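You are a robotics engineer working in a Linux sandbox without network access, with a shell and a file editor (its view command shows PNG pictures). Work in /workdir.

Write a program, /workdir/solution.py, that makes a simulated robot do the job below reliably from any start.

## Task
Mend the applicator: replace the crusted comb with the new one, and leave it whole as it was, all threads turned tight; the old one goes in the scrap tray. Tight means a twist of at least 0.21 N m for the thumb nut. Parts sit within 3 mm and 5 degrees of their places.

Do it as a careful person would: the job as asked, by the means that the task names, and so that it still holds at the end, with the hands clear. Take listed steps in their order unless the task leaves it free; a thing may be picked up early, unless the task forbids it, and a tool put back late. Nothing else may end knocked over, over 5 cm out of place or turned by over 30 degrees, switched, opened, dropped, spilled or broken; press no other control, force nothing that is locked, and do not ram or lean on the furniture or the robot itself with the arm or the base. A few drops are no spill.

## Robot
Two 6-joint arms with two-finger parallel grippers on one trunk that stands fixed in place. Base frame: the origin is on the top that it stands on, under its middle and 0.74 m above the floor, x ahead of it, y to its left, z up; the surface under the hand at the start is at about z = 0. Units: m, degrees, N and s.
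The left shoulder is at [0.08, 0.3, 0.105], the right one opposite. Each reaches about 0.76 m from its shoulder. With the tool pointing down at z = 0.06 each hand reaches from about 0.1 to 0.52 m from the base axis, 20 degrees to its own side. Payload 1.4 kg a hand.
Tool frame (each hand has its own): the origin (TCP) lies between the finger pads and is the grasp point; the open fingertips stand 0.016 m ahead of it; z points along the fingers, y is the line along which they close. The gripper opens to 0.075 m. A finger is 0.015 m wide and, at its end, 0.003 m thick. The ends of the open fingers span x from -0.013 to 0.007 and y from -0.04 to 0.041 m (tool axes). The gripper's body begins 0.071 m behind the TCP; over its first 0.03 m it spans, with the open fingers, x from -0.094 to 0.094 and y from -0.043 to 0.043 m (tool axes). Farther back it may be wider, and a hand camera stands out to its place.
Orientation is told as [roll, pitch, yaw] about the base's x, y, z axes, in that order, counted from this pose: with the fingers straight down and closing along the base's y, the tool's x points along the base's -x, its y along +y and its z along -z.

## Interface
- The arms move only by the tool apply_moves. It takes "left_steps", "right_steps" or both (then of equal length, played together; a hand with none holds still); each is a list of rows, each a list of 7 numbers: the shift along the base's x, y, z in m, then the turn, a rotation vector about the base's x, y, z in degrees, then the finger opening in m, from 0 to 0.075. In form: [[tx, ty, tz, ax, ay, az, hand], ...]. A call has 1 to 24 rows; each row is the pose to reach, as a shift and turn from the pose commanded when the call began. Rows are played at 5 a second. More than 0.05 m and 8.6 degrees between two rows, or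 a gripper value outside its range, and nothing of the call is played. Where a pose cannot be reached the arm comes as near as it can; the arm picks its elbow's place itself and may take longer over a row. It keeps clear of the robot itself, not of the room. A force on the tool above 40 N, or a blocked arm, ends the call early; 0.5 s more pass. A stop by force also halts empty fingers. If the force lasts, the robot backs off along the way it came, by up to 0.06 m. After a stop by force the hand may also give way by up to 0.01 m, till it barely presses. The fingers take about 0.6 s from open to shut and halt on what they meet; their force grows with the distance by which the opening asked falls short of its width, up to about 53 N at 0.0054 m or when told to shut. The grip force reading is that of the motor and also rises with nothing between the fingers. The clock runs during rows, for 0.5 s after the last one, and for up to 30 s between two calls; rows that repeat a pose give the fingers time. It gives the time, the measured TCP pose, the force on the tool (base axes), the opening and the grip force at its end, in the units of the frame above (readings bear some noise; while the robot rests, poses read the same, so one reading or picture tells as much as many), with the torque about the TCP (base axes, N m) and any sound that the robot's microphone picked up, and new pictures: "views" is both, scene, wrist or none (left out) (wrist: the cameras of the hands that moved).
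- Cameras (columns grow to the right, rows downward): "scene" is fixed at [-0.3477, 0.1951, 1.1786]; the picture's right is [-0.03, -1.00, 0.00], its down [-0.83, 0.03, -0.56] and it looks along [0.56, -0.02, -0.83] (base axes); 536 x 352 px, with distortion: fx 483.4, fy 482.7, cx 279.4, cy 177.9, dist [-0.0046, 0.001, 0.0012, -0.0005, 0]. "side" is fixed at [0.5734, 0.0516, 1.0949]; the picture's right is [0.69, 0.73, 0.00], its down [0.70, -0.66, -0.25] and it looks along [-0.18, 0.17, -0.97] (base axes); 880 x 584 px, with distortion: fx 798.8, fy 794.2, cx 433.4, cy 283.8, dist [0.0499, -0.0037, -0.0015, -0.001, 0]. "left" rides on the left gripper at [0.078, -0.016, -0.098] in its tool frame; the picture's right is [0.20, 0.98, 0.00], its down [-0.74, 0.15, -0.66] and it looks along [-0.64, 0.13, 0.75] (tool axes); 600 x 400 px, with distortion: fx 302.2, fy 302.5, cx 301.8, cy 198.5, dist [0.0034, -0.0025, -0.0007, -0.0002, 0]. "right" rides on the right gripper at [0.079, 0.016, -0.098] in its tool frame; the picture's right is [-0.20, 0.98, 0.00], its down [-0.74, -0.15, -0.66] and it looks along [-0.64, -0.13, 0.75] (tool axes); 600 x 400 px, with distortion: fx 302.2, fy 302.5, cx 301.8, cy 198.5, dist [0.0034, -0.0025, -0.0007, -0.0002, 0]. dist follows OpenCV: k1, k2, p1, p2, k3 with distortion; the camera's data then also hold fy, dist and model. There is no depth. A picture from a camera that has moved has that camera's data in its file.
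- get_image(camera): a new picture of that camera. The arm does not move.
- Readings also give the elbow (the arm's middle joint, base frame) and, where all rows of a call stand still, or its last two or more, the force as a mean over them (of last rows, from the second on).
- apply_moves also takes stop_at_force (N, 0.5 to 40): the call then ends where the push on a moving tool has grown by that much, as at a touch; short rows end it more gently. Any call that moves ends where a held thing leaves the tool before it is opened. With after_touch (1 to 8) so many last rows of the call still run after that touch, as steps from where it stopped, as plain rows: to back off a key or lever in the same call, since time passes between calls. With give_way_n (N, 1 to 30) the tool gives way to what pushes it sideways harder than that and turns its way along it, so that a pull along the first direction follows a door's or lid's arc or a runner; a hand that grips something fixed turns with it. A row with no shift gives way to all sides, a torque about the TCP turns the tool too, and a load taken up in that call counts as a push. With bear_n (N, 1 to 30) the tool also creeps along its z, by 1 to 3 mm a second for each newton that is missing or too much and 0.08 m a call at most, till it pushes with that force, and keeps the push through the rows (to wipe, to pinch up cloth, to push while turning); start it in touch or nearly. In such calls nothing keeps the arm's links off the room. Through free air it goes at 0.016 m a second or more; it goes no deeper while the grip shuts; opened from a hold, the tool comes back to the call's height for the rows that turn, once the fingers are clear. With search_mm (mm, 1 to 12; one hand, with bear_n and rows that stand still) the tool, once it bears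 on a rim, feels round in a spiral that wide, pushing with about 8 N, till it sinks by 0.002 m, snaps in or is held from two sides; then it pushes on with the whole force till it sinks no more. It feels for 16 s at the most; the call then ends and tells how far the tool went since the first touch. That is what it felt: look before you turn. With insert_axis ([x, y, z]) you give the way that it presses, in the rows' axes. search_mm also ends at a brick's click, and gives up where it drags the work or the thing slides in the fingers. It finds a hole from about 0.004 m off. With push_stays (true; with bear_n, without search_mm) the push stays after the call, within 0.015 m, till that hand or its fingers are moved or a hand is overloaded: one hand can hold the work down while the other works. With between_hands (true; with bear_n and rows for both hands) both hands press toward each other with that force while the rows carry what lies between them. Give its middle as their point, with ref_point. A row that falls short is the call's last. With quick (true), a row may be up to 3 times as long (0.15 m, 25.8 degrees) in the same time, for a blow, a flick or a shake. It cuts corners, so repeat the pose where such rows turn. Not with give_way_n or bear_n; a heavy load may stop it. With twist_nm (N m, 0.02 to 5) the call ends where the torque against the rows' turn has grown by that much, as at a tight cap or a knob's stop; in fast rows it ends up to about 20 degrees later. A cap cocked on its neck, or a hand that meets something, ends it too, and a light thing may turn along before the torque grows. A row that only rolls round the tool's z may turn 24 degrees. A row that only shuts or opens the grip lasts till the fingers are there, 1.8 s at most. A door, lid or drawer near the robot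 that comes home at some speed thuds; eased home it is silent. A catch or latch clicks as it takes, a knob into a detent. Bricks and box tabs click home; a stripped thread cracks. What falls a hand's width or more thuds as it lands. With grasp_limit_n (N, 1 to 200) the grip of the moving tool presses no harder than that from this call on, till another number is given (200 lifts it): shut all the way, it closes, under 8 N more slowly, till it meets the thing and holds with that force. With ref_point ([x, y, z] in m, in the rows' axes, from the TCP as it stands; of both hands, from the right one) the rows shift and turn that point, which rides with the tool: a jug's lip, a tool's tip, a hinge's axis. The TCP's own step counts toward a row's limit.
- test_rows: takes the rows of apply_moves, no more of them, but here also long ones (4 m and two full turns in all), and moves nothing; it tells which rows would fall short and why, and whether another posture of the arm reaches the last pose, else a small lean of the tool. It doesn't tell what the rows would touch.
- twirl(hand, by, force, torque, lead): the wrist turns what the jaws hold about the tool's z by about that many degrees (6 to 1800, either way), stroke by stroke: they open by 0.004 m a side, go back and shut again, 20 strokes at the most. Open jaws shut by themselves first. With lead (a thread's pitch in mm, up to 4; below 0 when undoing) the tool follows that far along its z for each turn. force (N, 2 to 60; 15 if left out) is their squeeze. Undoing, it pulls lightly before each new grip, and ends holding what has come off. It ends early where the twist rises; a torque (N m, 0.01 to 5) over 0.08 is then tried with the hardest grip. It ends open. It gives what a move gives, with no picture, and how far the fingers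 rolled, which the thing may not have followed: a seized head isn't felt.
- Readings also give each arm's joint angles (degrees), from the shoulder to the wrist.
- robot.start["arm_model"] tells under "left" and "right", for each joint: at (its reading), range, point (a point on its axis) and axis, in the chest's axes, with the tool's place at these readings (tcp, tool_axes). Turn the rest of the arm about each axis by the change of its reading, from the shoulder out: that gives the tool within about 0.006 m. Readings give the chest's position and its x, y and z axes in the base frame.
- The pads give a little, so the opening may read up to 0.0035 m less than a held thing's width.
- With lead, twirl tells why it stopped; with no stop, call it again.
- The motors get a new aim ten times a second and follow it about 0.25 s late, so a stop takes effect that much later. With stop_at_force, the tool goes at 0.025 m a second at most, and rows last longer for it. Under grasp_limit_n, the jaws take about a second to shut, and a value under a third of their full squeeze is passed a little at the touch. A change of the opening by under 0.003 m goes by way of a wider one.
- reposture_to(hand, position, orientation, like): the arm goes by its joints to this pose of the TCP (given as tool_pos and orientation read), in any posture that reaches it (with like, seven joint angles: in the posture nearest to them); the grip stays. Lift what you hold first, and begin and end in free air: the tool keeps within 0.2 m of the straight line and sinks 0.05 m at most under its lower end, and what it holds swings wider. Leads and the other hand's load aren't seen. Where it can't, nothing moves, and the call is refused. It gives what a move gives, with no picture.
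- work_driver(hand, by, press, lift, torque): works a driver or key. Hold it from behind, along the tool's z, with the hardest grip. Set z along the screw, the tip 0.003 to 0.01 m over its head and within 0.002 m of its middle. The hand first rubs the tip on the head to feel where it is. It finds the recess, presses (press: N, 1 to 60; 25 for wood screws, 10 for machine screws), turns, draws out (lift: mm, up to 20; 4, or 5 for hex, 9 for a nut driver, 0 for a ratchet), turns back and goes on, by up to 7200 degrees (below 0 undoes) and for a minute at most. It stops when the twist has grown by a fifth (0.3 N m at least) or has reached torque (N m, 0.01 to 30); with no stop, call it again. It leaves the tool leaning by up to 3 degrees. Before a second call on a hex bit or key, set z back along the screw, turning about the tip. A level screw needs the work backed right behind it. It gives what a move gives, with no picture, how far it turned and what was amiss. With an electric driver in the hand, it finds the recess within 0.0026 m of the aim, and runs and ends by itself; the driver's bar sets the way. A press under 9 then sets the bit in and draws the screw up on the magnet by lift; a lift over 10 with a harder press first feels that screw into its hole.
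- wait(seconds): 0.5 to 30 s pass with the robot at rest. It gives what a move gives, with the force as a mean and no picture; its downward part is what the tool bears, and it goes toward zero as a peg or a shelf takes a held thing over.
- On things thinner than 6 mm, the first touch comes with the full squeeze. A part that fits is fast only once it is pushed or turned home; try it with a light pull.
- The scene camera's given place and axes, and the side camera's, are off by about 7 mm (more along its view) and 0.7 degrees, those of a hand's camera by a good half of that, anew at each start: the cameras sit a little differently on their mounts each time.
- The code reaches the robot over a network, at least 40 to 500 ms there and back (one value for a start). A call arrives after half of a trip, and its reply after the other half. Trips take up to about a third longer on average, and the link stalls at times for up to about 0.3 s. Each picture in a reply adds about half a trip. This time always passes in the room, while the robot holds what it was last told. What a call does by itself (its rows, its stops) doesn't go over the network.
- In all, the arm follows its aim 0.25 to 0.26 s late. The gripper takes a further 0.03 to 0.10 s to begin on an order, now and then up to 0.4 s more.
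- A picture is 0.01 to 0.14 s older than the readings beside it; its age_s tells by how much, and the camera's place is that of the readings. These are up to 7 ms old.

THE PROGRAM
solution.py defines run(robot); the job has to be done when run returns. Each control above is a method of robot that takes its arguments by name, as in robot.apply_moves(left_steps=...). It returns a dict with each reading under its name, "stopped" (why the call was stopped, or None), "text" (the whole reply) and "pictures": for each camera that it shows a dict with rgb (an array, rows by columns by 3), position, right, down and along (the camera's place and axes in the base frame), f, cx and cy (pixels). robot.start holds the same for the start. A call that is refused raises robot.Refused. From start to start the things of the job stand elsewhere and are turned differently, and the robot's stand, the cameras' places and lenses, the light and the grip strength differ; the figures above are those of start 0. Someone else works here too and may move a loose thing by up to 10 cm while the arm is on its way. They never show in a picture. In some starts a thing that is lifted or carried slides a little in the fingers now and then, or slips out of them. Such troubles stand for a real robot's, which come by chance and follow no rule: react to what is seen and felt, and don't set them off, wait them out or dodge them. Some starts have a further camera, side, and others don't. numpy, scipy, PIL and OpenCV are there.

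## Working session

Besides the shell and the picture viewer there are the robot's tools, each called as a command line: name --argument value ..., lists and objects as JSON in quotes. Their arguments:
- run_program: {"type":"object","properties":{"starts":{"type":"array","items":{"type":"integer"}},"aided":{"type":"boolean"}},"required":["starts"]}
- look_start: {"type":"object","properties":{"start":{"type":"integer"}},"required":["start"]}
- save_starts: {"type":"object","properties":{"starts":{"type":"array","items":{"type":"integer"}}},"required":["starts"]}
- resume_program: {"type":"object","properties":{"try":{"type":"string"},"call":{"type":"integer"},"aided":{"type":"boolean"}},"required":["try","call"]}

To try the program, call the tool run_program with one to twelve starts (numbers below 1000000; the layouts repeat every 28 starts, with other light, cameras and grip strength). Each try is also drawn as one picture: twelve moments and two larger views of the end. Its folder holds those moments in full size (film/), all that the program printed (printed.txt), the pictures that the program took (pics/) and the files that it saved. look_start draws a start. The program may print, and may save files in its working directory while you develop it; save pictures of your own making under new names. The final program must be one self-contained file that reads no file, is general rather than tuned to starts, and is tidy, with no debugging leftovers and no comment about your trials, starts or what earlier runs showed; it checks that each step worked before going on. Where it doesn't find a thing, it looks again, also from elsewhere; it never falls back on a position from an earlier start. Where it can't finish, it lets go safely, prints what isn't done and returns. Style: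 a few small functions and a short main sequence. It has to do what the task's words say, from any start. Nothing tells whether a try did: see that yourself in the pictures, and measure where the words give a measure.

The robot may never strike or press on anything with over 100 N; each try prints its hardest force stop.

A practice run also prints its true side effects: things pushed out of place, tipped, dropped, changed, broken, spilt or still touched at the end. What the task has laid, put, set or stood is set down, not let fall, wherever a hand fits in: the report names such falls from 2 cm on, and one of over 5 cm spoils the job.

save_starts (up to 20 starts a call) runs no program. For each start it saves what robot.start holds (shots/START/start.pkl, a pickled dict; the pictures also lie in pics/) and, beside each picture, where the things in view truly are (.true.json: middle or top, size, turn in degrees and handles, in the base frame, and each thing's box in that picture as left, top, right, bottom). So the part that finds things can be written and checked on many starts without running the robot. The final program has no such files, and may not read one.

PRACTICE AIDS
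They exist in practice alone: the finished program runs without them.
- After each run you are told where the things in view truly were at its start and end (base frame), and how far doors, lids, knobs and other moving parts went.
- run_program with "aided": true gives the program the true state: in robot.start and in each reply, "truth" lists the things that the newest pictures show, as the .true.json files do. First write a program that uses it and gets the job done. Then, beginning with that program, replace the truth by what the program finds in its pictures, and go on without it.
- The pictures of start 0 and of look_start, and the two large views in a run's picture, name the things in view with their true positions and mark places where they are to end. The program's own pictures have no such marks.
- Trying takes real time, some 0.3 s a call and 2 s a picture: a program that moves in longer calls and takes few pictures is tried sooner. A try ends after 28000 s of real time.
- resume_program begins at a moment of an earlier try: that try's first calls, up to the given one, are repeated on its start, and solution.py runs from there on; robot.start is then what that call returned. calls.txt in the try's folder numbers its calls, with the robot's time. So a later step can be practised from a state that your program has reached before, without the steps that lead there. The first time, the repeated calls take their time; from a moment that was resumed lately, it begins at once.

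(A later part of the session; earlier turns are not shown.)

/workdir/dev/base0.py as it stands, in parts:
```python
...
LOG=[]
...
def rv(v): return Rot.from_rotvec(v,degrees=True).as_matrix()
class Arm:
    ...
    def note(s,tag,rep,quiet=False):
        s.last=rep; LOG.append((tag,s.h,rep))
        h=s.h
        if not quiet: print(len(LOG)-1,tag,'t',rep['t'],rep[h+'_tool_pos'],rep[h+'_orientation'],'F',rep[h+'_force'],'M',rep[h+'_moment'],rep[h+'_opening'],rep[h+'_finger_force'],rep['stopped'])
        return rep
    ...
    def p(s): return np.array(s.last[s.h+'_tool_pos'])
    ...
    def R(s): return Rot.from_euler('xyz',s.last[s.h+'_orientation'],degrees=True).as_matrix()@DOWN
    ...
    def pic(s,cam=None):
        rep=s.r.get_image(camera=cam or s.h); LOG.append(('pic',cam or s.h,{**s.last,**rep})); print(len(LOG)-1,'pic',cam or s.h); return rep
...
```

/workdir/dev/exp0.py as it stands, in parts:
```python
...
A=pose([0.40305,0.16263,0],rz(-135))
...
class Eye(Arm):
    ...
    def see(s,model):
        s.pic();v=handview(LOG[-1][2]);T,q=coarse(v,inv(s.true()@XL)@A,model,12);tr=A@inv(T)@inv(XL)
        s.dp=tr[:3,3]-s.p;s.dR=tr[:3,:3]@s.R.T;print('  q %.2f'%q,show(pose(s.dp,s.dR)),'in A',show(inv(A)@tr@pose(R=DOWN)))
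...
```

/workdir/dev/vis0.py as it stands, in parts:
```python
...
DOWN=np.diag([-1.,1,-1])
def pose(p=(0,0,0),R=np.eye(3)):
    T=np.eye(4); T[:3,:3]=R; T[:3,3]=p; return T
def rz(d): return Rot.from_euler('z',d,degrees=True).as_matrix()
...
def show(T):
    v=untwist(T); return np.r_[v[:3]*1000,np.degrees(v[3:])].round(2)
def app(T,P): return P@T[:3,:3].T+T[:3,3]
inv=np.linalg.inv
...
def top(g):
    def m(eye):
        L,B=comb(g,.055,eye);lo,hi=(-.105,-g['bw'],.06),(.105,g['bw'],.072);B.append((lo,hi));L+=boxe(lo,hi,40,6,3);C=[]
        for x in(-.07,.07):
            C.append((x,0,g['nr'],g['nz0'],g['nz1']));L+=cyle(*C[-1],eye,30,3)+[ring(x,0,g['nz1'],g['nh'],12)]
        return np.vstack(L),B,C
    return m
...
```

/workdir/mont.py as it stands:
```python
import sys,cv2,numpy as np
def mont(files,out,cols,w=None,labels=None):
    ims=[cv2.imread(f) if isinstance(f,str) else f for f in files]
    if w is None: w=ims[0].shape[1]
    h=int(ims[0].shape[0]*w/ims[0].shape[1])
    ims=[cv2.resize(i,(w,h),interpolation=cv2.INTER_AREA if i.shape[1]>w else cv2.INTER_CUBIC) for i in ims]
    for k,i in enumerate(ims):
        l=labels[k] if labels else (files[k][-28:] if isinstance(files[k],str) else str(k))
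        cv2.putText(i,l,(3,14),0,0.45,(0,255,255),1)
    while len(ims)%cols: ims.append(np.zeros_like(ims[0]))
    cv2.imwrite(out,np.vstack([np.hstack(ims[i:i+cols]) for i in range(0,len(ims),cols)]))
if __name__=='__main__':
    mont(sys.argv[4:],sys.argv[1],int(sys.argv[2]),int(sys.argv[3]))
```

```bash
cd /workdir; head -19 runs/005_start0/printed.txt | cut -c1-260; python3 mont.py tmp/m1.png 3 536 $(ls runs/005_start0/pics/*left.png | sed -n '4p;5p;8p')
```

```text
0 step t 0.8 [0.3985, 0.296, 0.1337] [-0.3, 0.6, 0.0] F [-3.3, -0.5, -1.5] M [0.0, -0.03, -0.03] 0.0747 0.1 None
1 go t 3.4 [0.3515, 0.1152, 0.125] [0.9, -1.6, -72.5] F [-0.7, 0.5, 0.1] M [0.01, 0.04, 0.04] 0.0747 0.1 None
2 pic left
  q 0.72 [ 2.04  4.43  0.18  1.13  0.74 -2.01] in A [ 65.42  -4.6  125.18   0.62  -0.01  60.49]
3 go t 4.8 [0.3535, 0.1089, 0.1111] [0.6, -1.3, -73.1] F [0.8, -0.5, 0.4] M [-0.02, 0.01, -0.07] 0.05 0.1 None
4 pic left
  q 0.67 [ 2.29  4.42  0.19  1.06  0.82 -2.24] in A [ 68.28   1.45 111.29   0.12   0.    59.66]
5 go t 6.5 [0.3523, 0.1086, 0.091] [0.5, -1.2, -73.2] F [-0.3, -0.2, 0.6] M [0.01, 0.03, 0.0] 0.05 0.1 None
6 go t 7.7 [0.3516, 0.1088, 0.0901] [0.5, -1.1, -72.7] F [1.2, -0.6, -0.1] M [0.04, 0.02, -0.02] 0.05 0.1 None
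7 pic left
  q 0.68 [ 2.78  4.63  0.15  1.1   0.81 -2.15] in A [69.21  0.38 90.25 -0.07  0.18 60.15]
8 twirl t 78.4 [0.3464, 0.1146, 0.0938] [2.5, 0.4, 91.9] F [-0.2, 2.1, 1.0] M [0.0, 0.04, 0.02] 0.0751 0.0 None
   {'by': -360, 'lead': -1.25, 'force': 30} {'stopped': None, 't': 78.4, 'fingers rolled': -142.0, 'strokes': 4, 'pictures': {}} [25.6, 12.2, 0.0, 98.2, 71.6, 88.5, 117.5]
t: 78.4
left_tool_pos: [0.3464, 0.1146, 0.0938]
left_orientation: [2.5, 0.4, 91.9]
left_force: [-0.2, 2.1, 1.0]
left_mean force: [-0.52, -0.02, 0.79]
left_moment: [0.0, 0.04, 0.02]
```

View /workdir/tmp/m1.png

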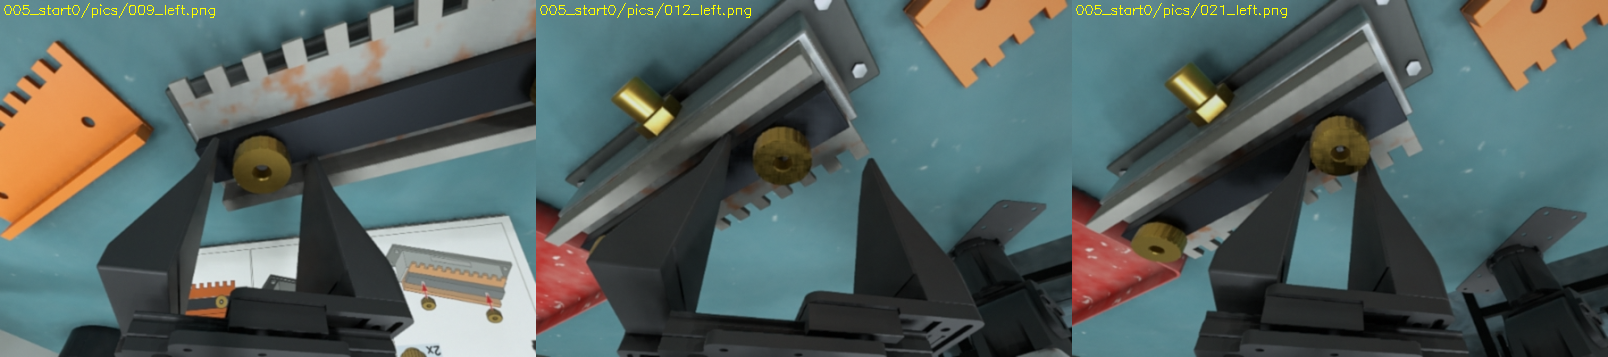

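```bash
cd /workdir; cat runs/005_start0/calls.txt | head -10; cat >> dev/exp0.py <<'E'
class Abs(Eye):
    def __init__(s,*a):
        super().__init__(*a);s.C=pose(s.p,s.R)
    def play(s,Ts,grips=None,tag='play',**kw):
        rows=[]
        for i,T in enumerate(Ts):
            if grips is not None:s.grip=grips[min(i,len(grips)-1)]
            rows.append([*map(float,T[:3,3]-s.C[:3,3]),*map(float,Rot.from_matrix(T[:3,:3]@s.C[:3,:3].T).as_rotvec(degrees=True)),s.grip])
        rep=s.note(tag,s.r.apply_moves(**{s.h+'_steps':rows},**kw),True);s.C=Ts[-1]
        h=s.h;print(len(LOG)-1,tag,rep['t'],'err',((s.p-s.C[:3,3])*1000).round(1),show(pose(R=s.R@s.C[:3,:3].T))[3:].round(1),'F',rep[h+'_force'],'M',rep[h+'_moment'],rep[h+'_opening'],rep[h+'_finger_force'],'j7',rep[h+'_joint angles'][-1],rep['stopped'] or '',{k:v for k,v in rep.items() if not k.startswith(('left_','right_','chest','t','pictures','stopped'))} or '')
        if rep['stopped'] or 'bear_n' in kw or 'give_way_n' in kw:s.C=pose(s.p,s.R)
        return rep
    def at(s,xyz,yaw): return pose(app(A,np.array(xyz))-s.dp,s.dR.T@A[:3,:3]@rz(yaw)@DOWN)
    def to(s,T,speed=.03,hold=0,grips=None,**kw):
        d=T[:3,3]-s.C[:3,3];w=Rot.from_matrix(T[:3,:3]@s.C[:3,:3].T).as_rotvec(degrees=True);n=int(max(1,np.ceil(np.linalg.norm(d)/speed),np.ceil(np.linalg.norm(w)/8)))
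        return s.play([pose(s.C[:3,3]+d*k/n,rv(w*k/n)@s.C[:3,:3]) for k in range(1,n+1)]+[T]*hold,grips,**kw)
    def by(s,d,**kw): return s.to(pose(d)@s.C,**kw)
    def roll(s,deg,rise=0,step=15,**kw):
        n=int(np.ceil(abs(deg)/step));return s.play([s.C@pose((0,0,-rise*k/n),rz(-deg*k/n)) for k in range(1,n+1)],tag='roll',**kw)
    def jaws(s,o,**kw): return s.play([s.C],[o],tag='jaws',**kw)
def truth(name,i=-1):
    t=[t for t in LOG[-1][2]['truth'] if t['name']==name]
    print('   truth',[((app(inv(A),np.array(u['centre']))*1000).round(1).tolist(),u['yaw'],u['tilt']) for u in t])
E
cat > dev/e3.py <<'E'
def main(robot):
    L=Abs(robot,'left');L.dp=np.array([.0028,.0046,0]);L.see(top(G))
    L.to(L.at([.07,0,.094],10),grips=[.042],hold=1);L.see(top(G))
    for i in range(8):
        L.jaws(0,grasp_limit_n=35)
        if i==0:
            for k in range(4):L.roll(44,step=8)
        else:L.roll(176,step=16 if i<4 else 22)
        L.by([0,0,.004]);L.see(top(G));truth('thumb nut');L.by([0,0,-.0034])
        L.jaws(.045)
        L.roll(-176,step=22)
E
cat dev/vis0.py dev/base0.py dev/exp0.py dev/e3.py > solution.py
```

```text
1 0.8 s apply_moves
2 3.4 s apply_moves
3 3.4 s get_image
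4 4.8 s apply_moves
5 4.9 s get_image
6 6.5 s apply_moves
7 7.7 s apply_moves
8 7.8 s get_image
9 78.4 s twirl
10 78.5 s get_image
```

resume_program --try "runs/005_start0" --call 7 --aided true

```text
start 0: the program ran to its end; ended at 87 s after 62 calls; force stops 0; side effects: none; picture: runs/006_start0/film.png
truly, at the start (base frame, m): new comb middle [0.201, -0.023, 0.011], turned -119.0 degrees; clamp bar middle [0.403, 0.163, 0.066], turned -135.0 degrees; thumb nut middle [0.453, 0.212, 0.081], turned -135.0 degrees; thumb nut middle [0.354, 0.113, 0.081], turned -135.0 degrees; crusted comb middle [0.399, 0.167, 0.066], turned -135.0 degrees; comb scrap top [0.619, 0.4, 0.004], turned -135.0 degrees; duct tape middle [0.297, -0.438, 0.024], turned -135.0 degrees; applicator leaflet middle [0.527, -0.087, 0.133], turned -144.0 degrees; scrap tray middle [0.619, 0.4, 0.015], turned -135.0 degrees
truly, at the end (base frame, m): new comb middle [0.201, -0.023, 0.011], turned -119.0 degrees; clamp bar middle [0.403, 0.163, 0.066], turned -135.0 degrees; thumb nut middle [0.453, 0.212, 0.081], turned -135.0 degrees; thumb nut middle [0.354, 0.113, 0.086], turned -171.0 degrees; crusted comb middle [0.399, 0.167, 0.066], turned -135.0 degrees; comb scrap top [0.619, 0.4, 0.004], turned -135.0 degrees; duct tape middle [0.297, -0.438, 0.024], turned -135.0 degrees; applicator leaflet middle [0.527, -0.087, 0.133], turned -144.0 degrees; scrap tray middle [0.619, 0.4, 0.015], turned -135.0 degrees
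[-2.1 -1.4 -1.2] [0.3 0.4 0.2] F [1.0, -0.5, -0.2] M [0.01, 0.13, 0.03] 0.0291 31.4 j7 -81.8  {"left joints allow a turn about the tool's z of": [30.0, -210.0]}
49 roll 73.4 err [4.6 3.  0.1] [ 1.1 -1.3  0. ] F [2.5, 1.0, 0.4] M [-0.18, -0.19, -0.09] 0.0289 30.3 j7 79.2  {"left joints allow a turn about the tool's z of": [210.0, -30.0]}
50 play 74.2 err [ 4.2  3.2 -3.9] [ 1.2 -1.3  0. ] F [-0.3, 2.4, -1.7] M [-0.18, -0.19, -0.04] 0.0289 30.4 j7 79.1  {"left joints allow a turn about the tool's z of": [210.0, -30.0]}
51 pic left
  q 0.74 [ 0.38  3.62 -1.    1.21  1.02 -1.94] in A [  67.37   -0.18   96.4    -2.62   -0.07 -173.76]
   truth [([-70.2, 0.4, 81.0], -135.0, 0), ([69.8, 0.4, 85.0], 16.0, 0)]
52 play 75.3 err [ 4.9  3.  -0.8] [ 1.2 -1.4  0. ] F [0.4, 0.8, 0.4] M [-0.03, -0.14, -0.03] 0.0289 30.6 j7 79.1  {"left joints allow a turn about the tool's z of": [210.0, -30.0]}
53 jaws 76.3 err [ 0.6  1.6 -1.6] [ 0.6 -0.5 -0. ] F [-0.1, -0.3, 0.4] M [0.05, -0.05, -0.04] 0.0449 0.1 j7 79.1  {"left joints allow a turn about the tool's z of": [210.0, -30.0]}
54 roll 78.5 err [-0.8 -1.5 -1. ] [0.2 0.2 0.6] F [5.3, -3.9, 0.9] M [0.01, 0.08, 0.06] 0.0449 0.1 j7 -81.5  {"left joints allow a turn about the tool's z of": [30.0, -210.0]}
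55 jaws 79.8 err [-2.2 -1.  -0.9] [0.3 0.3 0.1] F [0.8, -0.7, 0.0] M [0.05, 0.05, 0.02] 0.0283 30.4 j7 -81.9  {"left joints allow a turn about the tool's z of": [30.0, -210.0]}
56 roll 82.0 err [5.  2.9 0.4] [ 1.  -1.1  0.4] F [5.6, -0.6, 3.2] M [0.04, 0.1, -0.1] 0.028 29.0 j7 79.4  {"left joints allow a turn about the tool's z of": [210.0, -30.0]}
57 play 82.8 err [ 4.2  3.4 -3.9] [ 1.2 -0.9  0.4] F [-2.5, 3.9, -3.5] M [-0.11, -0.03, -0.07] 0.028 28.9 j7 79.4  {"left joints allow a turn about the tool's z of": [210.0, -30.0]}
58 pic left
  q 0.71 [ 0.39  3.58 -0.89  1.19  0.95 -1.94] in A [  67.25   -0.29   97.11   -2.2    -0.39 -173.35]
   truth [([-70.2, 0.4, 81.0], -135.0, 0), ([69.8, 0.4, 86.0], -171.0, 0)]
59 play 84.0 err [ 4.9  3.2 -0.6] [ 1.1 -1.   0.4] F [2.7, 0.2, 1.5] M [0.03, 0.1, -0.03] 0.028 29.3 j7 79.4  {"left joints allow a turn about the tool's z of": [210.0, -30.0]}
60 jaws 84.9 err [ 3.4  2.5 -1.2] [ 1.  -0.7  0.4] F [1.5, 0.7, 0.5] M [0.07, -0.04, 0.03] 0.0456 0.2 j7 79.4  {"left joints allow a turn about the tool's z of": [210.0, -30.0]}
61 roll 87.3 err [ 0.6 -1.1 -1.5] [0.  0.4 0.5] F [4.4, -4.3, 1.6] M [0.06, 0.03, 0.07] 0.0456 0.1 j7 -81.9  {"left joints allow a turn about the tool's z of": [30.0, -210.0]}
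```

```bash
cd /workdir; sed -i "s/('left_','right_','chest','t','pictures','stopped')/('left','right','chest','t','pictures','stopped')/" dev/exp0.py; sed 's/{"left joints.*//' runs/006_start0/printed.txt | head -24 | cut -c1-200; grep truth runs/006_start0/printed.txt; tail -2 runs/006_start0/calls.txt
```

```text
0 pic left
  q 0.67 [ 2.88  4.81  0.32  1.1   0.8  -2.16] in A [69.22  0.39 90.22 -0.06  0.19 60.15]
1 play 10.3 err [-1.3  1.3 -1. ] [0.9 0.2 1. ] F [1.4, -0.6, 0.6] M [0.06, 0.02, 0.03] 0.0417 0.1 j7 -81.3  
2 pic left
  q 0.76 [ 3.17  4.4  -0.02  1.24  0.55 -1.96] in A [70.09 -1.31 92.68 -0.62  0.88 11.14]
3 jaws 12.1 err [-1.3  0.5 -0.9] [0.7 0.4 0.3] F [-1.1, 1.6, -0.8] M [0.01, 0.0, 0.03] 0.0286 31.1 j7 -81.8  
4 roll 13.9 err [ 0.2 -0.2 -1.3] [ 0.2 -0.2 -0.6] F [2.1, -0.9, -0.1] M [0.07, 0.32, -0.06] 0.0287 30.5 j7 -41.2  
5 roll 15.7 err [ 0.8 -0.6 -1.5] [ 0.3 -0.5 -0.8] F [-3.1, 5.4, 0.5] M [-0.32, 0.32, -0.09] 0.0287 30.0 j7 -1.9  
6 roll 17.4 err [ 3.5 -0.  -0.9] [ 0.4 -0.7 -0.7] F [5.4, 0.3, 2.0] M [-0.23, 0.13, -0.12] 0.0287 30.2 j7 37.3  
7 roll 19.2 err [4.  1.9 0. ] [ 1.  -1.3 -0.1] F [3.5, -0.4, 2.2] M [0.25, 0.02, -0.07] 0.0287 30.1 j7 79.2  
8 play 20.0 err [ 3.5  2.4 -3.8] [ 1.2 -1.1 -0. ] F [0.7, -0.3, -2.8] M [0.24, 0.11, -0.04] 0.0287 29.9 j7 79.2  
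9 pic left
  q 0.81 [ 0.03  3.01 -1.48  1.51  1.13 -2.02] in A [  69.12    0.07   92.42   -2.55   -0.62 -173.95]
   truth [([-70.2, 0.4, 81.0], -135.0, 0), ([69.8, 0.4, 82.0], 37.0, 0)]
10 play 21.2 err [ 3.9  1.8 -1.1] [ 1.1 -1.2 -0.1] F [1.6, 0.1, 2.3] M [0.21, 0.07, -0.03] 0.0287 30.1 j7 79.2  
11 jaws 22.1 err [ 1.4  2.5 -1.3] [ 1.2 -0.8 -0. ] F [-0.5, 0.0, -0.1] M [0.03, -0.06, 0.0] 0.0455 0.1 j7 79.3  
12 roll 24.3 err [-2.  3. -1.] [1.1 0.7 0.7] F [-0.1, 0.2, -1.2] M [-0.05, -0.07, 0.1] 0.0452 0.1 j7 -81.6  
13 jaws 25.8 err [-1.2  1.  -1.5] [0.4 0.4 0.6] F [-2.9, 3.0, 0.4] M [-0.08, -0.2, 0.08] 0.0287 30.5 j7 -81.7  
14 roll 28.6 err [ 4.1  2.3 -0.1] [ 0.8 -0.7  0.2] F [4.9, -1.0, 1.2] M [0.05, 0.02, -0.11] 0.0284 30.6 j7 79.3  
15 play 29.4 err [ 3.   2.2 -4.1] [ 0.9 -0.6  0.2] F [-0.6, 1.1, -3.2] M [-0.1, -0.1, -0.02] 0.0284 30.2 j7 79.3  
16 pic left
  q 0.80 [ 0.66  3.3  -1.86  1.66  1.19 -1.92] in A [  68.96    0.1    92.34   -1.88   -1.26 -173.63]
   truth [([-70.2, 0.4, 81.0], -135.0, 0), ([69.8, 0.4, 82.0], -146.0, 0)]
17 play 30.5 err [ 3.9  1.5 -0.8] [ 0.8 -0.7  0.2] F [4.3, 0.3, 2.8] M [-0.14, -0.12, -0.08] 0.0284 29.8 j7 79.3  
   truth [([-70.2, 0.4, 81.0], -135.0, 0), ([69.8, 0.4, 82.0], 37.0, 0)]
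   truth [([-70.2, 0.4, 81.0], -135.0, 0), ([69.8, 0.4, 82.0], -146.0, 0)]
   truth [([-70.2, 0.4, 81.0], -135.0, 0), ([69.8, 0.4, 83.0], 31.0, 0)]
   truth [([-70.2, 0.4, 81.0], -135.0, 0), ([69.8, 0.4, 83.0], -152.0, 0)]
   truth [([-70.2, 0.4, 81.0], -135.0, 0), ([69.8, 0.4, 84.0], 25.0, 0)]
   truth [([-70.2, 0.4, 81.0], -135.0, 0), ([69.8, 0.4, 85.0], -159.0, 0)]
   truth [([-70.2, 0.4, 81.0], -135.0, 0), ([69.8, 0.4, 85.0], 16.0, 0)]
   truth [([-70.2, 0.4, 81.0], -135.0, 0), ([69.8, 0.4, 86.0], -171.0, 0)]
68 84.9 s apply_moves
69 87.3 s apply_moves
```

```bash
cd /workdir; cat >> dev/exp0.py <<'E'
def stroke(L,S,back,fwd,rise,shut=.025,opn=.040,lift=0,**kw):
    """S: commanded pose at the stroke's start"""
    n=int(np.ceil(abs(back)/23.9));m=int(np.ceil(abs(fwd)/23.9))
    Ts=[S@pose(R=rz(-back))]+[S@pose(R=rz(-back*(1-k/n))) for k in range(1,n+1)]+[S,S];g=[opn]*(n+2)+[shut]
    Ts+=[S@pose((0,0,-rise*k/m),rz(-fwd*k/m)) for k in range(1,m+1)]
    if lift:Ts.append(Ts[-1]@pose((0,0,-lift)))
    return L.play(Ts,g,tag='stroke',**kw)
E
cat > dev/e3.py <<'E'
def main(robot):
    L=Abs(robot,'left');L.dp=np.array([.0028,.0046,0]);L.see(top(G))
    L.to(L.at([.07,0,.097],-5),grips=[.042],hold=1,grasp_limit_n=200);S=L.C;back=0
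    for i in range(14):
        stroke(L,S,back,210,.0007,lift=.008);S=S@pose((0,0,-.0007));back=210
        if L.p[2]-L.C[2,3]>-.004:break
        L.by([0,0,-.008])
    L.pic();truth('thumb nut')
    L.by([0,0,.015]);L.pic();truth('thumb nut')
E
cat dev/vis0.py dev/base0.py dev/exp0.py dev/e3.py > solution.py
```

```text
(no output)
```

resume_program --try "runs/006_start0" --call 69 --aided true

```text
start 0: the program ran to its end; ended at 113 s after 12 calls; force stops 0; side effects: comb nut1 is still touched; picture: runs/007_start0/film.png
truly, at the start (base frame, m): new comb middle [0.201, -0.023, 0.011], turned -119.0 degrees; clamp bar middle [0.403, 0.163, 0.066], turned -135.0 degrees; thumb nut middle [0.453, 0.212, 0.081], turned -135.0 degrees; thumb nut middle [0.354, 0.113, 0.081], turned -135.0 degrees; crusted comb middle [0.399, 0.167, 0.066], turned -135.0 degrees; comb scrap top [0.619, 0.4, 0.004], turned -135.0 degrees; duct tape middle [0.297, -0.438, 0.024], turned -135.0 degrees; applicator leaflet middle [0.527, -0.087, 0.133], turned -144.0 degrees; scrap tray middle [0.619, 0.4, 0.015], turned -135.0 degrees
truly, at the end (base frame, m): new comb middle [0.201, -0.023, 0.011], turned -119.0 degrees; clamp bar middle [0.403, 0.163, 0.066], turned -135.0 degrees; thumb nut middle [0.453, 0.212, 0.081], turned -135.0 degrees; thumb nut middle [0.35, 0.114, 0.107], turned -54.0 degrees; crusted comb middle [0.399, 0.167, 0.066], turned -135.0 degrees; comb scrap top [0.619, 0.4, 0.004], turned -135.0 degrees; duct tape middle [0.297, -0.438, 0.024], turned -135.0 degrees; applicator leaflet middle [0.527, -0.087, 0.133], turned -144.0 degrees; scrap tray middle [0.619, 0.4, 0.015], turned -135.0 degrees
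0 pic left
  q 0.64 [ 2.09  3.14 -0.26  1.5   0.31 -2.01] in A [72.16  1.79 96.64 -0.22  0.37 10.69]
1 play 88.9 err [-2.  -1.1 -0.2] [ 0.4 -0.  -0.2] F [1.2, -1.3, -0.2] M [0.01, 0.01, 0.02] 0.0424 0.0 j7 -97.8  
2 stroke 92.4 err [ 2.8  2.8 -8.3] [ 1.2 -0.1 -0.7] F [-2.6, 2.5, -6.9] M [-0.29, -0.31, -0.08] 0.0292 41.0 j7 96.6  
3 play 93.2 err [ 3.9  2.3 -0.5] [ 1.2 -0.4 -0.7] F [3.4, -0.3, 2.3] M [-0.05, -0.16, -0.01] 0.0292 40.8 j7 96.5  
4 stroke 99.2 err [ 2.5  0.1 -5.8] [ 0.5 -0.1 -0.6] F [5.3, -2.1, -1.6] M [-0.24, -0.07, -0.06] 0.0292 31.9 j7 96.8  
5 play 100.0 err [ 3.  -0.3  1.8] [ 0.4 -0.2 -0.6] F [4.9, -0.5, 3.8] M [-0.06, -0.07, -0.05] 0.0292 31.9 j7 96.8  
6 stroke 105.7 err [ 2.4  0.8 -6.6] [ 0.6  0.3 -0.6] F [1.5, 0.9, -4.5] M [-0.17, -0.25, -0.06] 0.0292 32.5 j7 96.6  
7 play 106.5 err [3.3 0.3 0.7] [ 0.2 -0.4 -0.4] F [2.4, -0.4, 1.9] M [0.18, 0.19, -0.05] 0.0291 32.0 j7 96.7  
8 stroke 112.4 err [ 1.   0.7 -3.3] [ 0.6 -0.  -0.5] F [-1.6, 1.0, -2.3] M [-0.01, -0.09, -0.01] 0.0291 32.3 j7 96.9  
9 pic left
   truth [([-70.2, 0.4, 81.0], -135.0, 0), ([71.2, -1.0, 93.0], -54.0, 1)]
10 play 113.3 err [-0.4  1.9 -3.6] [ 0.8  0.5 -0.4] F [-0.7, 0.5, -1.8] M [0.02, -0.06, 0.0] 0.0291 31.8 j7 96.8  
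11 pic left
   truth [([-70.2, 0.4, 81.0], -135.0, 0), ([71.9, -3.1, 107.0], -54.0, 1)]
```

```bash
cd /workdir; tail -1 runs/007_start0/calls.txt; cat > dev/e3.py <<'E'
def down(L,x,y,z,yaw,opn):
    L.to(L.at([x,y,.125],yaw));L.to(L.at([x,y,z+.01],yaw));L.to(L.at([x,y,z-.002],yaw),speed=.006);L.jaws(opn);L.by([0,0,.04]);L.pic();L.to(L.at([x,y,.125],yaw));L.pic()
def main(robot):
    L=Abs(robot,'left');L.dp=np.array([.001,.003,0]);L.dR=rv([1.2,1,-2]);L.grip=.025
    L.to(L.at([.07,0,.125],100));L.see(top(G))
    down(L,0.02,-.12,.020,100,.045);truth('thumb nut')
    L.to(L.at([-.07,0,.12],20),hold=1);L.see(top(G))
    L.to(L.at([-.07,0,.093],20),grips=[.042],hold=1);S=L.C;back=0
    for i in range(14):
        stroke(L,S,back,210,.0007,lift=.008*(i>8));S=S@pose((0,0,-.0007));back=210
        if i>8:
            if L.p[2]-L.C[2,3]>-.004:break
            L.by([0,0,-.008])
    L.by([0,0,.018]);L.to(L.at([-.07,0,.125],100));L.pic()
    down(L,-.06,-.12,.020,100,.045);truth('thumb nut')
    L.to(L.at([0,0,.12],0),hold=1);L.see(top(G))
    L.to(L.at([0,0,.097],0),hold=1,grips=[.033]);L.see(top(G))
    L.to(L.at([0,0,.079],0),hold=1,speed=.01);L.pic();L.jaws(0);L.by([0,0,.04],speed=.01,hold=3);L.pic();truth('clamp bar')
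    L.to(L.at([0,0,.125],30));L.pic()
    down(L,-.03,-.2,.019,30,.045);truth('clamp bar')
    L.to(L.at([0,.029,.12],0),hold=1);L.pic()
    L.to(L.at([0,.029,.079],0),hold=1,speed=.015,grips=[.03]);L.jaws(0);L.by([0,0,.045],speed=.01,hold=3);L.pic();truth('crusted comb')
E
cat dev/vis0.py dev/base0.py dev/exp0.py dev/e3.py > solution.py
```

```text
81 113.3 s get_image
```

resume_program --try "runs/007_start0" --call 81 --aided true

```text
start 0: the program ran to its end; ended at 229 s after 61 calls; force stops 0; side effects: none; picture: runs/008_start0/film.png
truly, at the start (base frame, m): new comb middle [0.201, -0.023, 0.011], turned -119.0 degrees; clamp bar middle [0.403, 0.163, 0.066], turned -135.0 degrees; thumb nut middle [0.453, 0.212, 0.081], turned -135.0 degrees; thumb nut middle [0.354, 0.113, 0.081], turned -135.0 degrees; crusted comb middle [0.399, 0.167, 0.066], turned -135.0 degrees; comb scrap top [0.619, 0.4, 0.004], turned -135.0 degrees; duct tape middle [0.297, -0.438, 0.024], turned -135.0 degrees; applicator leaflet middle [0.527, -0.087, 0.133], turned -144.0 degrees; scrap tray middle [0.619, 0.4, 0.015], turned -135.0 degrees
truly, at the end (base frame, m): new comb middle [0.201, -0.023, 0.011], turned -119.0 degrees; clamp bar middle [0.402, 0.163, 0.066], turned -135.0 degrees; thumb nut middle [0.355, 0.287, 0.009], turned -50.0 degrees; crusted comb middle [0.399, 0.167, 0.066], turned -135.0 degrees; comb scrap top [0.619, 0.4, 0.004], turned -135.0 degrees; duct tape middle [0.297, -0.438, 0.024], turned -135.0 degrees; applicator leaflet middle [0.527, -0.087, 0.133], turned -144.0 degrees; scrap tray middle [0.619, 0.4, 0.015], turned -135.0 degrees
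 0.0454 0.1 j7 26.2  
33 pic left
34 play 203.2 err [-4.  -2.1 -0.6] [-1.4  1.8 61.3] F [-1.1, 0.1, -2.3] M [0.02, -0.03, 0.0] 0.0454 0.1 j7 26.2  
35 pic left
   truth [([-54.0, -121.9, 9.0], -50.0, 0), ([23.8, -119.1, 9.0], -159.0, 0)]
36 play 206.6 err [-3.1 -2.8  5.3] [-0.9  1.6 61.4] F [-1.5, 1.3, -2.0] M [-0.04, -0.01, -0.02] 0.0454 0.1 j7 -44.4  
37 pic left
  q 0.58 [ 1.74  3.    0.7   0.77  0.8  -2.03] in A [  1.44  -1.82 125.3   -0.23  -0.29  61.57]
38 play 208.0 err [-3.2 -3.7  5.2] [-0.6  1.4 61.6] F [0.6, -0.2, 0.1] M [-0.04, 0.01, 0.03] 0.0334 0.1 j7 -43.9  
39 pic left
  q 0.59 [ 1.99  3.61  0.63  0.97  1.03 -2.02] in A [  4.3    0.11 102.13  -0.94  -0.03  61.58]
40 play 209.6 err [-2.8 -3.  10.1] [-0.9  1.5 61.4] F [2.3, -1.1, 4.2] M [0.02, -0.02, 0.02] 0.0334 0.2 j7 -44.1  
41 pic left
42 jaws 210.7 err [-1.5 -2.6 10.1] [-0.8  0.9 61.4] F [3.2, -0.7, 2.7] M [-0.06, 0.08, -0.01] 0.0 36.6 j7 -44.0  
43 play 212.7 err [-2.2 -0.9  4.9] [-0.5  1.1 61.5] F [-1.5, -0.4, -1.3] M [-0.02, -0.02, 0.0] 0.0 36.8 j7 -44.0  
44 pic left
   truth [([0.5, -1.0, 66.0], -135.0, 0)]
45 play 214.2 err [-2.3 -3.1  5.5] [-0.7  1.6 61. ] F [-4.2, 2.0, -1.0] M [-0.03, -0.04, -0.01] 0.0 37.1 j7 -17.3  
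46 pic left
47 play 216.3 err [-0.6 -0.9  5.5] [-0.1  1.7 61.5] F [1.2, -1.0, 1.2] M [0.07, -0.01, 0.05] 0.0 36.4 j7 -39.9  
48 play 217.7 err [-1.2 -0.9  6.3] [-0.3  1.3 61.4] F [0.9, -0.7, 2.3] M [0.04, 0.08, -0.01] 0.0 36.9 j7 -39.9  
49 play 218.7 err [-1.  -1.7  6.9] [-0.2  1.4 61.3] F [0.4, 0.6, 1.5] M [0.06, 0.06, 0.01] 0.0 36.9 j7 -39.9  
50 jaws 219.8 err [-2.3 -2.2  4.9] [-0.7  1.7 61.4] F [1.2, 0.1, 1.0] M [-0.02, 0.01, 0.0] 0.0448 0.1 j7 -40.0  
51 play 220.8 err [-3.1 -2.7  1.9] [-0.4  2.  61.3] F [-1.0, -0.2, -2.2] M [0.01, -0.05, -0.01] 0.0448 0.1 j7 -39.9  
52 pic left
53 play 222.1 err [-3.7 -1.9  2. ] [-0.4  2.1 61.5] F [-1.9, 0.4, -2.6] M [0.03, -0.06, 0.03] 0.0448 0.0 j7 -40.0  
54 pic left
   truth [([0.5, -1.0, 66.0], -135.0, 0)]
55 play 224.6 err [-4.  -3.6  4.5] [-1.   1.4 61.6] F [-2.3, 1.4, -1.8] M [-0.05, -0.02, -0.01] 0.0448 0.2 j7 -42.6  
56 pic left
57 play 226.1 err [-2.8 -3.7 14.8] [-1.4  1.2 61.6] F [1.5, -1.2, 6.0] M [-0.01, 0.03, 0.03] 0.0295 0.0 j7 -42.6  
58 jaws 227.1 err [-2.3 -3.3 14.7] [-1.3  1.2 61.3] F [0.2, -1.1, 2.7] M [0.02, 0.07, 0.02] 0.0 40.6 j7 -42.9  
59 play 229.2 err [-2.9 -2.5  4. ] [-0.9  1.4 61.3] F [-1.3, 1.4, -2.0] M [0.0, -0.04, 0.01] 0.0 41.3 j7 -43.0  
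60 pic left
   truth [([-0.2, -6.0, 66.0], -135.0, 0)]
```

```bash
cd /workdir; sed -n '12,34p' runs/008_start0/printed.txt | cut -c1-170; python3 - <<'E'
import pickle
L=pickle.load(open('/workdir/runs/008_start0/log.pkl','rb'))
for i in range(10,30):
    r=L[i][2];print(i,r['left_joint angles'],[l for l in r['text'].split('\n') if not l.startswith(('left_','right_','chest','t:','left joints'))])
E
sed -n '116,118p' runs/008_start0/calls.txt
```

```text
   truth [([-70.2, 0.4, 81.0], -135.0, 0), ([23.8, -119.1, 9.0], -159.0, 0)]
10 play 127.3 err [-1.6 -4.3  6.2] [ 0.6 -0.1  0. ] F [-5.0, 1.6, -2.6] M [0.01, 0.0, 0.05] 0.0451 0.1 j7 -93.0  
11 pic left
  q 0.82 [ 0.97 -0.04  0.75  1.01  1.14 -2.19] in A [-62.19   4.16 126.85  -0.2    0.22  19.81]
12 play 128.7 err [-2.  -3.2  2.7] [ 0.8  0.5 -0.1] F [2.1, -0.9, 1.2] M [-0.03, 0.01, 0.02] 0.0421 0.1 j7 -93.5  
13 stroke 131.8 err [2.6 2.8 3.7] [ 0.4 -0.9  0.6] F [7.2, 0.3, 2.8] M [0.0, 0.38, -0.08] 0.0285 34.5 j7 103.8  
14 stroke 138.1 err [2.6 0.  4.9] [-0.  -1.1  0. ] F [6.0, 0.2, 0.5] M [0.09, -0.02, -0.08] 0.0285 34.9 j7 103.3  
15 stroke 143.9 err [3.  0.6 3.2] [-0.  -1.   0.3] F [7.6, 0.6, 2.1] M [0.19, 0.27, -0.07] 0.0285 35.3 j7 103.6  
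16 stroke 150.2 err [2.6 1.1 4.1] [-0.  -1.1  0.2] F [6.9, -1.2, 2.4] M [0.15, 0.21, -0.08] 0.0285 35.0 j7 103.5  
17 stroke 155.8 err [2.4 0.5 3.6] [ 0.  -0.9  0.3] F [-1.1, 0.3, 0.0] M [0.01, -0.04, -0.08] 0.0285 34.9 j7 103.7  
18 stroke 161.0 err [3.  1.5 4.3] [-0.1 -0.9  0. ] F [6.0, -0.1, 2.8] M [0.13, 0.08, -0.06] 0.0285 34.0 j7 103.2  
19 stroke 166.9 err [2.4 2.3 4.3] [ 0.1 -0.9  0.6] F [6.6, 1.4, 2.1] M [0.16, 0.06, -0.07] 0.0284 35.7 j7 103.7  
20 stroke 173.0 err [2.6 0.6 3.9] [ 0.2 -1.   0.3] F [6.9, -0.1, 2.8] M [0.12, 0.08, -0.07] 0.0284 35.4 j7 103.6  
21 stroke 179.5 err [2.9 1.  3.6] [-0.1 -1.1  0.4] F [8.1, -0.3, 1.8] M [0.09, 0.47, -0.11] 0.0285 35.1 j7 103.6  
22 stroke 185.9 err [ 1.8  0.3 -4.1] [ 0.3 -0.2 -0.2] F [-4.5, 1.8, -6.0] M [-0.08, -0.31, -0.08] 0.0284 35.0 j7 103.2  
23 play 186.7 err [2.8 0.5 3.6] [ 0.2 -1.1 -0.2] F [-2.1, 1.6, -1.0] M [-0.01, 0.33, -0.08] 0.0284 35.2 j7 103.2  
24 stroke 192.5 err [ 1.5  1.1 -1.2] [ 0.1 -0.4  0.1] F [-0.1, -0.5, -2.2] M [0.05, 0.0, 0.04] 0.0285 30.0 j7 103.3  
25 play 193.2 err [-0.6  0.4  1.5] [-0.2 -0.1  0.2] F [-3.6, 0.8, -2.4] M [0.04, -0.06, -0.03] 0.0285 30.3 j7 103.5  
26 play 195.8 err [-1.8 -1.9  4.1] [-2.   1.4 61.6] F [1.6, -0.9, 0.8] M [0.03, 0.02, 0.01] 0.0285 30.1 j7 37.3  
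27 pic left
28 play 197.5 err [-1.5 -1.7  2.7] [-1.4  1.8 61.3] F [4.5, 0.2, 1.9] M [0.03, 0.08, 0.01] 0.0285 30.9 j7 26.2  
29 play 198.9 err [-2.8 -2.4  6.1] [-1.6  1.3 61.3] F [0.7, 0.0, 0.1] M [0.01, 0.02, 0.01] 0.0285 30.9 j7 26.3  
30 play 199.9 err [-1.9 -2.   6.6] [-1.6  1.3 61.3] F [0.7, 0.3, -0.4] M [0.03, 0.03, 0.0] 0.0285 30.2 j7 26.3  
10 [20.1, 27.1, 0.0, 70.6, 81.0, 89.8, -93.0] []
11 [20.1, 27.1, 0.0, 70.6, 81.0, 89.8, -93.0] ['taken']
12 [19.5, 27.0, 0.0, 77.9, 74.4, 90.1, -93.5] []
13 [6.0, 24.4, 0.0, 81.4, 72.0, 89.7, 103.8] []
14 [6.1, 24.4, 0.0, 81.1, 72.1, 89.2, 103.3] []
15 [6.1, 24.5, 0.0, 81.2, 72.0, 89.2, 103.6] []
16 [6.0, 24.4, 0.0, 80.9, 72.3, 89.3, 103.5] []
17 [6.1, 24.5, 0.0, 80.7, 72.6, 89.3, 103.7] []
18 [5.9, 24.6, 0.0, 80.3, 72.9, 89.2, 103.2] []
19 [5.9, 24.5, 0.0, 80.3, 73.1, 89.3, 103.7] []
20 [6.1, 24.5, 0.0, 80.2, 73.1, 89.4, 103.6] []
21 [5.9, 24.4, 0.0, 80.3, 72.9, 89.2, 103.6] []
22 [6.1, 25.0, 0.0, 79.1, 74.4, 89.4, 103.2] []
23 [6.1, 24.5, 0.0, 79.9, 73.3, 89.4, 103.2] []
24 [6.0, 24.8, 0.0, 78.7, 74.9, 89.3, 103.3] []
25 [6.0, 24.8, 0.0, 74.0, 79.9, 89.0, 103.5] []
26 [8.5, 37.6, 0.0, 53.6, 87.3, 88.4, 37.3] ['left hand out of reach, approached as far as the arm can: row 10 (row 10: joint 4 at its end (1 is at the shoulder); short by 0.002 m and 8.0 degrees)']
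27 [8.5, 37.6, 0.0, 53.6, 87.3, 88.4, 37.3] ['taken']
28 [-2.3, 13.6, 0.0, 88.9, 76.9, 88.5, 26.2] []
29 [-2.2, 16.1, 0.0, 106.9, 56.0, 88.5, 26.3] []
116 203.2 s apply_moves
117 203.2 s get_image
118 206.6 s apply_moves
```

```bash
cd /workdir; cat >> dev/exp0.py <<'E'
def settle(L,T,n=2,gain=.8):
    for i in range(n):
        d=T[:3,3]-L.p;w=Rot.from_matrix(T[:3,:3]@L.R.T).as_rotvec(degrees=True)
        if np.linalg.norm(d)<.001 and np.linalg.norm(w)<.5:break
        L.to(pose(L.C[:3,3]+gain*d,rv(gain*w)@L.C[:3,:3]),tag='settle')
def fine(L,T,**kw):
    L.to(T,hold=1,**kw);settle(L,T)
def down(L,x,y,z,yaw,opn):
    L.to(L.at([x,y,.125],yaw));L.to(L.at([x,y,z+.012],yaw));L.to(L.at([x,y,z-.003],yaw),speed=.006);L.jaws(opn);L.by([0,0,.04]);L.pic();L.to(L.at([x,y,.125],yaw));L.pic()
E
cat > dev/e3.py <<'E'
def main(robot):
    L=Abs(robot,'left');L.dp=np.array([.001,.003,0]);L.dR=rv([1.2,1,-2])
    L.to(L.at([0,0,.12],0),hold=2);L.C=pose(L.p,L.R);L.see(top(G))
    fine(L,L.at([0,0,.097],0),grips=[.033]);L.see(top(G))
    fine(L,L.at([0,0,.079],0),speed=.01);L.pic();L.jaws(0);L.by([0,0,.04],speed=.01,hold=3);L.pic();truth('clamp bar')
    L.to(L.at([0,0,.125],30));L.pic()
    down(L,-.03,-.2,.019,30,.045);truth('clamp bar')
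    L.to(L.at([0,.029,.12],0),hold=1);L.pic()
    fine(L,L.at([0,.029,.079],0),speed=.015,grips=[.03]);L.jaws(0);L.by([0,0,.04],speed=.01,hold=3);L.pic();truth('crusted comb')
    down(L,-.18,-.14,.024,45,.03);truth('crusted comb')
    for x,y,z,yaw in((-.07,0,.12,20),(0,0,.13,90),(-.02,.04,.12,170),(.07,0,.11,200),(.07,0,.12,130),(.03,-.04,.12,60),(0,.029,.12,0)):
        L.to(L.at([x,y,z],yaw),grips=[.075],hold=1);L.pic()
    g=app(inv(A),np.array([.2316,-.04,0]))
    L.to(L.at([g[0],g[1],.125],16),hold=1);L.pic()
    L.to(L.at([g[0],g[1],.05],16),hold=1,grips=[.04]);L.pic()
    fine(L,L.at([g[0],g[1],.025],16));L.jaws(0);L.by([0,0,.1],speed=.02);L.pic();truth('new comb')
    fine(L,L.at([0,.029,.125],0));L.pic();fine(L,L.at([0,.029,.112],0));L.pic();truth('new comb')
E
cat dev/vis0.py dev/base0.py dev/exp0.py dev/e3.py > solution.py
```

```text
(no output)
```

resume_program --try "runs/008_start0" --call 117 --aided true

```text
start 0: the program ran to its end; ended at 277 s after 68 calls; force stops 0; side effects: none; picture: runs/009_start0/film.png
truly, at the start (base frame, m): new comb middle [0.201, -0.023, 0.011], turned -119.0 degrees; clamp bar middle [0.403, 0.163, 0.066], turned -135.0 degrees; thumb nut middle [0.453, 0.212, 0.081], turned -135.0 degrees; thumb nut middle [0.354, 0.113, 0.081], turned -135.0 degrees; crusted comb middle [0.399, 0.167, 0.066], turned -135.0 degrees; comb scrap top [0.619, 0.4, 0.004], turned -135.0 degrees; duct tape middle [0.297, -0.438, 0.024], turned -135.0 degrees; applicator leaflet middle [0.527, -0.087, 0.133], turned -144.0 degrees; scrap tray middle [0.619, 0.4, 0.015], turned -135.0 degrees
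truly, at the end (base frame, m): new comb middle [0.17, 0.064, 0.011], turned -123.0 degrees; clamp bar middle [0.281, 0.323, 0.006], turned -105.0 degrees; thumb nut middle [0.355, 0.286, 0.009], turned -50.0 degrees; thumb nut middle [0.302, 0.23, 0.009], turned -159.0 degrees; crusted comb middle [0.398, 0.383, 0.022], turned -91.0 degrees; comb scrap top [0.619, 0.4, 0.004], turned -135.0 degrees; duct tape middle [0.297, -0.438, 0.024], turned -135.0 degrees; applicator leaflet middle [0.527, -0.087, 0.133], turned -144.0 degrees; scrap tray middle [0.619, 0.4, 0.015], turned -135.0 degrees
left
36 play 244.2 err [-1.  -2.1 -3.3] [-0.   0.2 -0.3] F [3.6, 0.0, -0.3] M [0.03, -0.04, -0.02] 0.0296 0.0 j7 -95.6  
37 pic left
   truth [([-152.3, -159.4, 22.0], -91.0, 16)]
38 play 246.3 err [ 2.1 -1.5  2.5] [-0.1 -0.5 -0. ] F [3.1, -0.5, 1.0] M [0.0, 0.0, -0.03] 0.0749 0.1 j7 -94.2  
39 pic left
40 play 248.9 err [ 1.2 -0.8  1. ] [ 0.  -0.3 -0.4] F [-3.1, 1.5, -1.8] M [-0.03, -0.05, -0.03] 0.0749 0.1 j7 -19.4  
41 pic left
42 play 252.1 err [-0.5 -2.7  2.4] [ 0.3 -0.  -0.8] F [6.9, -2.6, 3.4] M [-0.03, 0.06, -0.03] 0.0749 0.1 j7 53.1  
43 pic left
44 play 253.8 err [ 0.3 -0.2 -0.1] [ 0.   0.6 -0.4] F [1.2, 0.2, 0.7] M [-0.02, 0.02, 0.01] 0.0749 0.1 j7 91.5  
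45 pic left
46 play 256.4 err [ 0.  -1.   1.3] [-0.3  0.2  0.1] F [-1.2, 1.0, -0.1] M [-0.01, 0.04, 0.03] 0.0749 0.2 j7 26.4  
47 pic left
48 play 259.1 err [ 0.3 -1.7 -0.4] [0.5 0.3 0.1] F [0.8, -0.3, 0.9] M [0.03, 0.01, 0.01] 0.0749 0.1 j7 -43.3  
49 pic left
50 play 261.6 err [-0.2 -2.6  1.1] [-0.1 -0.6 -0.3] F [-0.7, 0.5, -1.1] M [-0.01, 0.02, 0.04] 0.0749 0.1 j7 -103.2  
51 pic left
52 play 264.3 err [ 0.9 -1.3  0.3] [-0.5 -0.2 -0.4] F [-0.7, 0.8, 0.2] M [-0.07, 0.0, -0.02] 0.0749 0.1 j7 -48.3  
53 pic left
54 play 265.8 err [-0.4 -0.5  3.9] [-0.1 -0.  -0.3] F [-2.7, 4.4, -1.3] M [-0.03, -0.04, 0.0] 0.0396 0.1 j7 -48.1  
55 pic left
56 play 267.2 err [-0.8  0.2  3. ] [-0.  -0.1 -0.3] F [-0.6, -0.1, 1.3] M [0.04, 0.01, 0.04] 0.0396 0.0 j7 -48.1  
57 settle 267.9 err [-0.9  0.   3.4] [-0.  -0.1 -0.5] F [-0.4, 1.3, -0.4] M [0.02, 0.0, 0.01] 0.0396 0.2 j7 -48.1  
58 settle 268.7 err [-0.6 -0.9  2.9] [-0.3 -0.2 -0.5] F [-0.2, 0.4, 0.5] M [0.03, 0.02, 0.02] 0.0396 0.0 j7 -47.8  
59 jaws 269.9 err [-0.7 -0.7  2.2] [-0.1 -0.1 -0.5] F [-0.2, 1.0, 0.2] M [-0.05, 0.01, 0.03] 0.0001 41.1 j7 -47.9  
60 play 271.5 err [-0.1 -1.7 -2.2] [ 0.1 -0.  -0.3] F [-1.8, 1.4, -0.9] M [0.0, -0.03, -0.01] 0.0001 41.4 j7 -47.7  
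61 pic left
   truth [([234.5, -95.0, 11.0], -123.0, 0)]
62 play 274.2 err [-0.6 -0.9 -1. ] [ 0.2 -0.5 -0. ] F [-1.7, 0.7, -1.2] M [-0.02, -0.06, 0.0] 0.0001 40.7 j7 -103.0  
63 settle 275.0 err [-1.  -1.2 -0.3] [ 0.1 -0.7  0. ] F [-2.4, 1.2, -1.7] M [0.0, -0.05, 0.0] 0.0001 40.2 j7 -103.1  
64 pic left
65 play 276.1 err [-0.1 -1.5  0. ] [-0.1 -0.4 -0. ] F [0.4, -0.4, 1.4] M [0.01, 0.02, 0.02] 0.0001 40.6 j7 -103.1  
66 settle 276.9 err [-0.6 -1.3  0.3] [ 0.  -0.4 -0.1] F [-0.8, 0.5, -0.9] M [0.04, -0.02, -0.01] 0.0001 40.9 j7 -103.2  
67 pic left
   truth [([234.5, -95.0, 11.0], -123.0, 0)]
```

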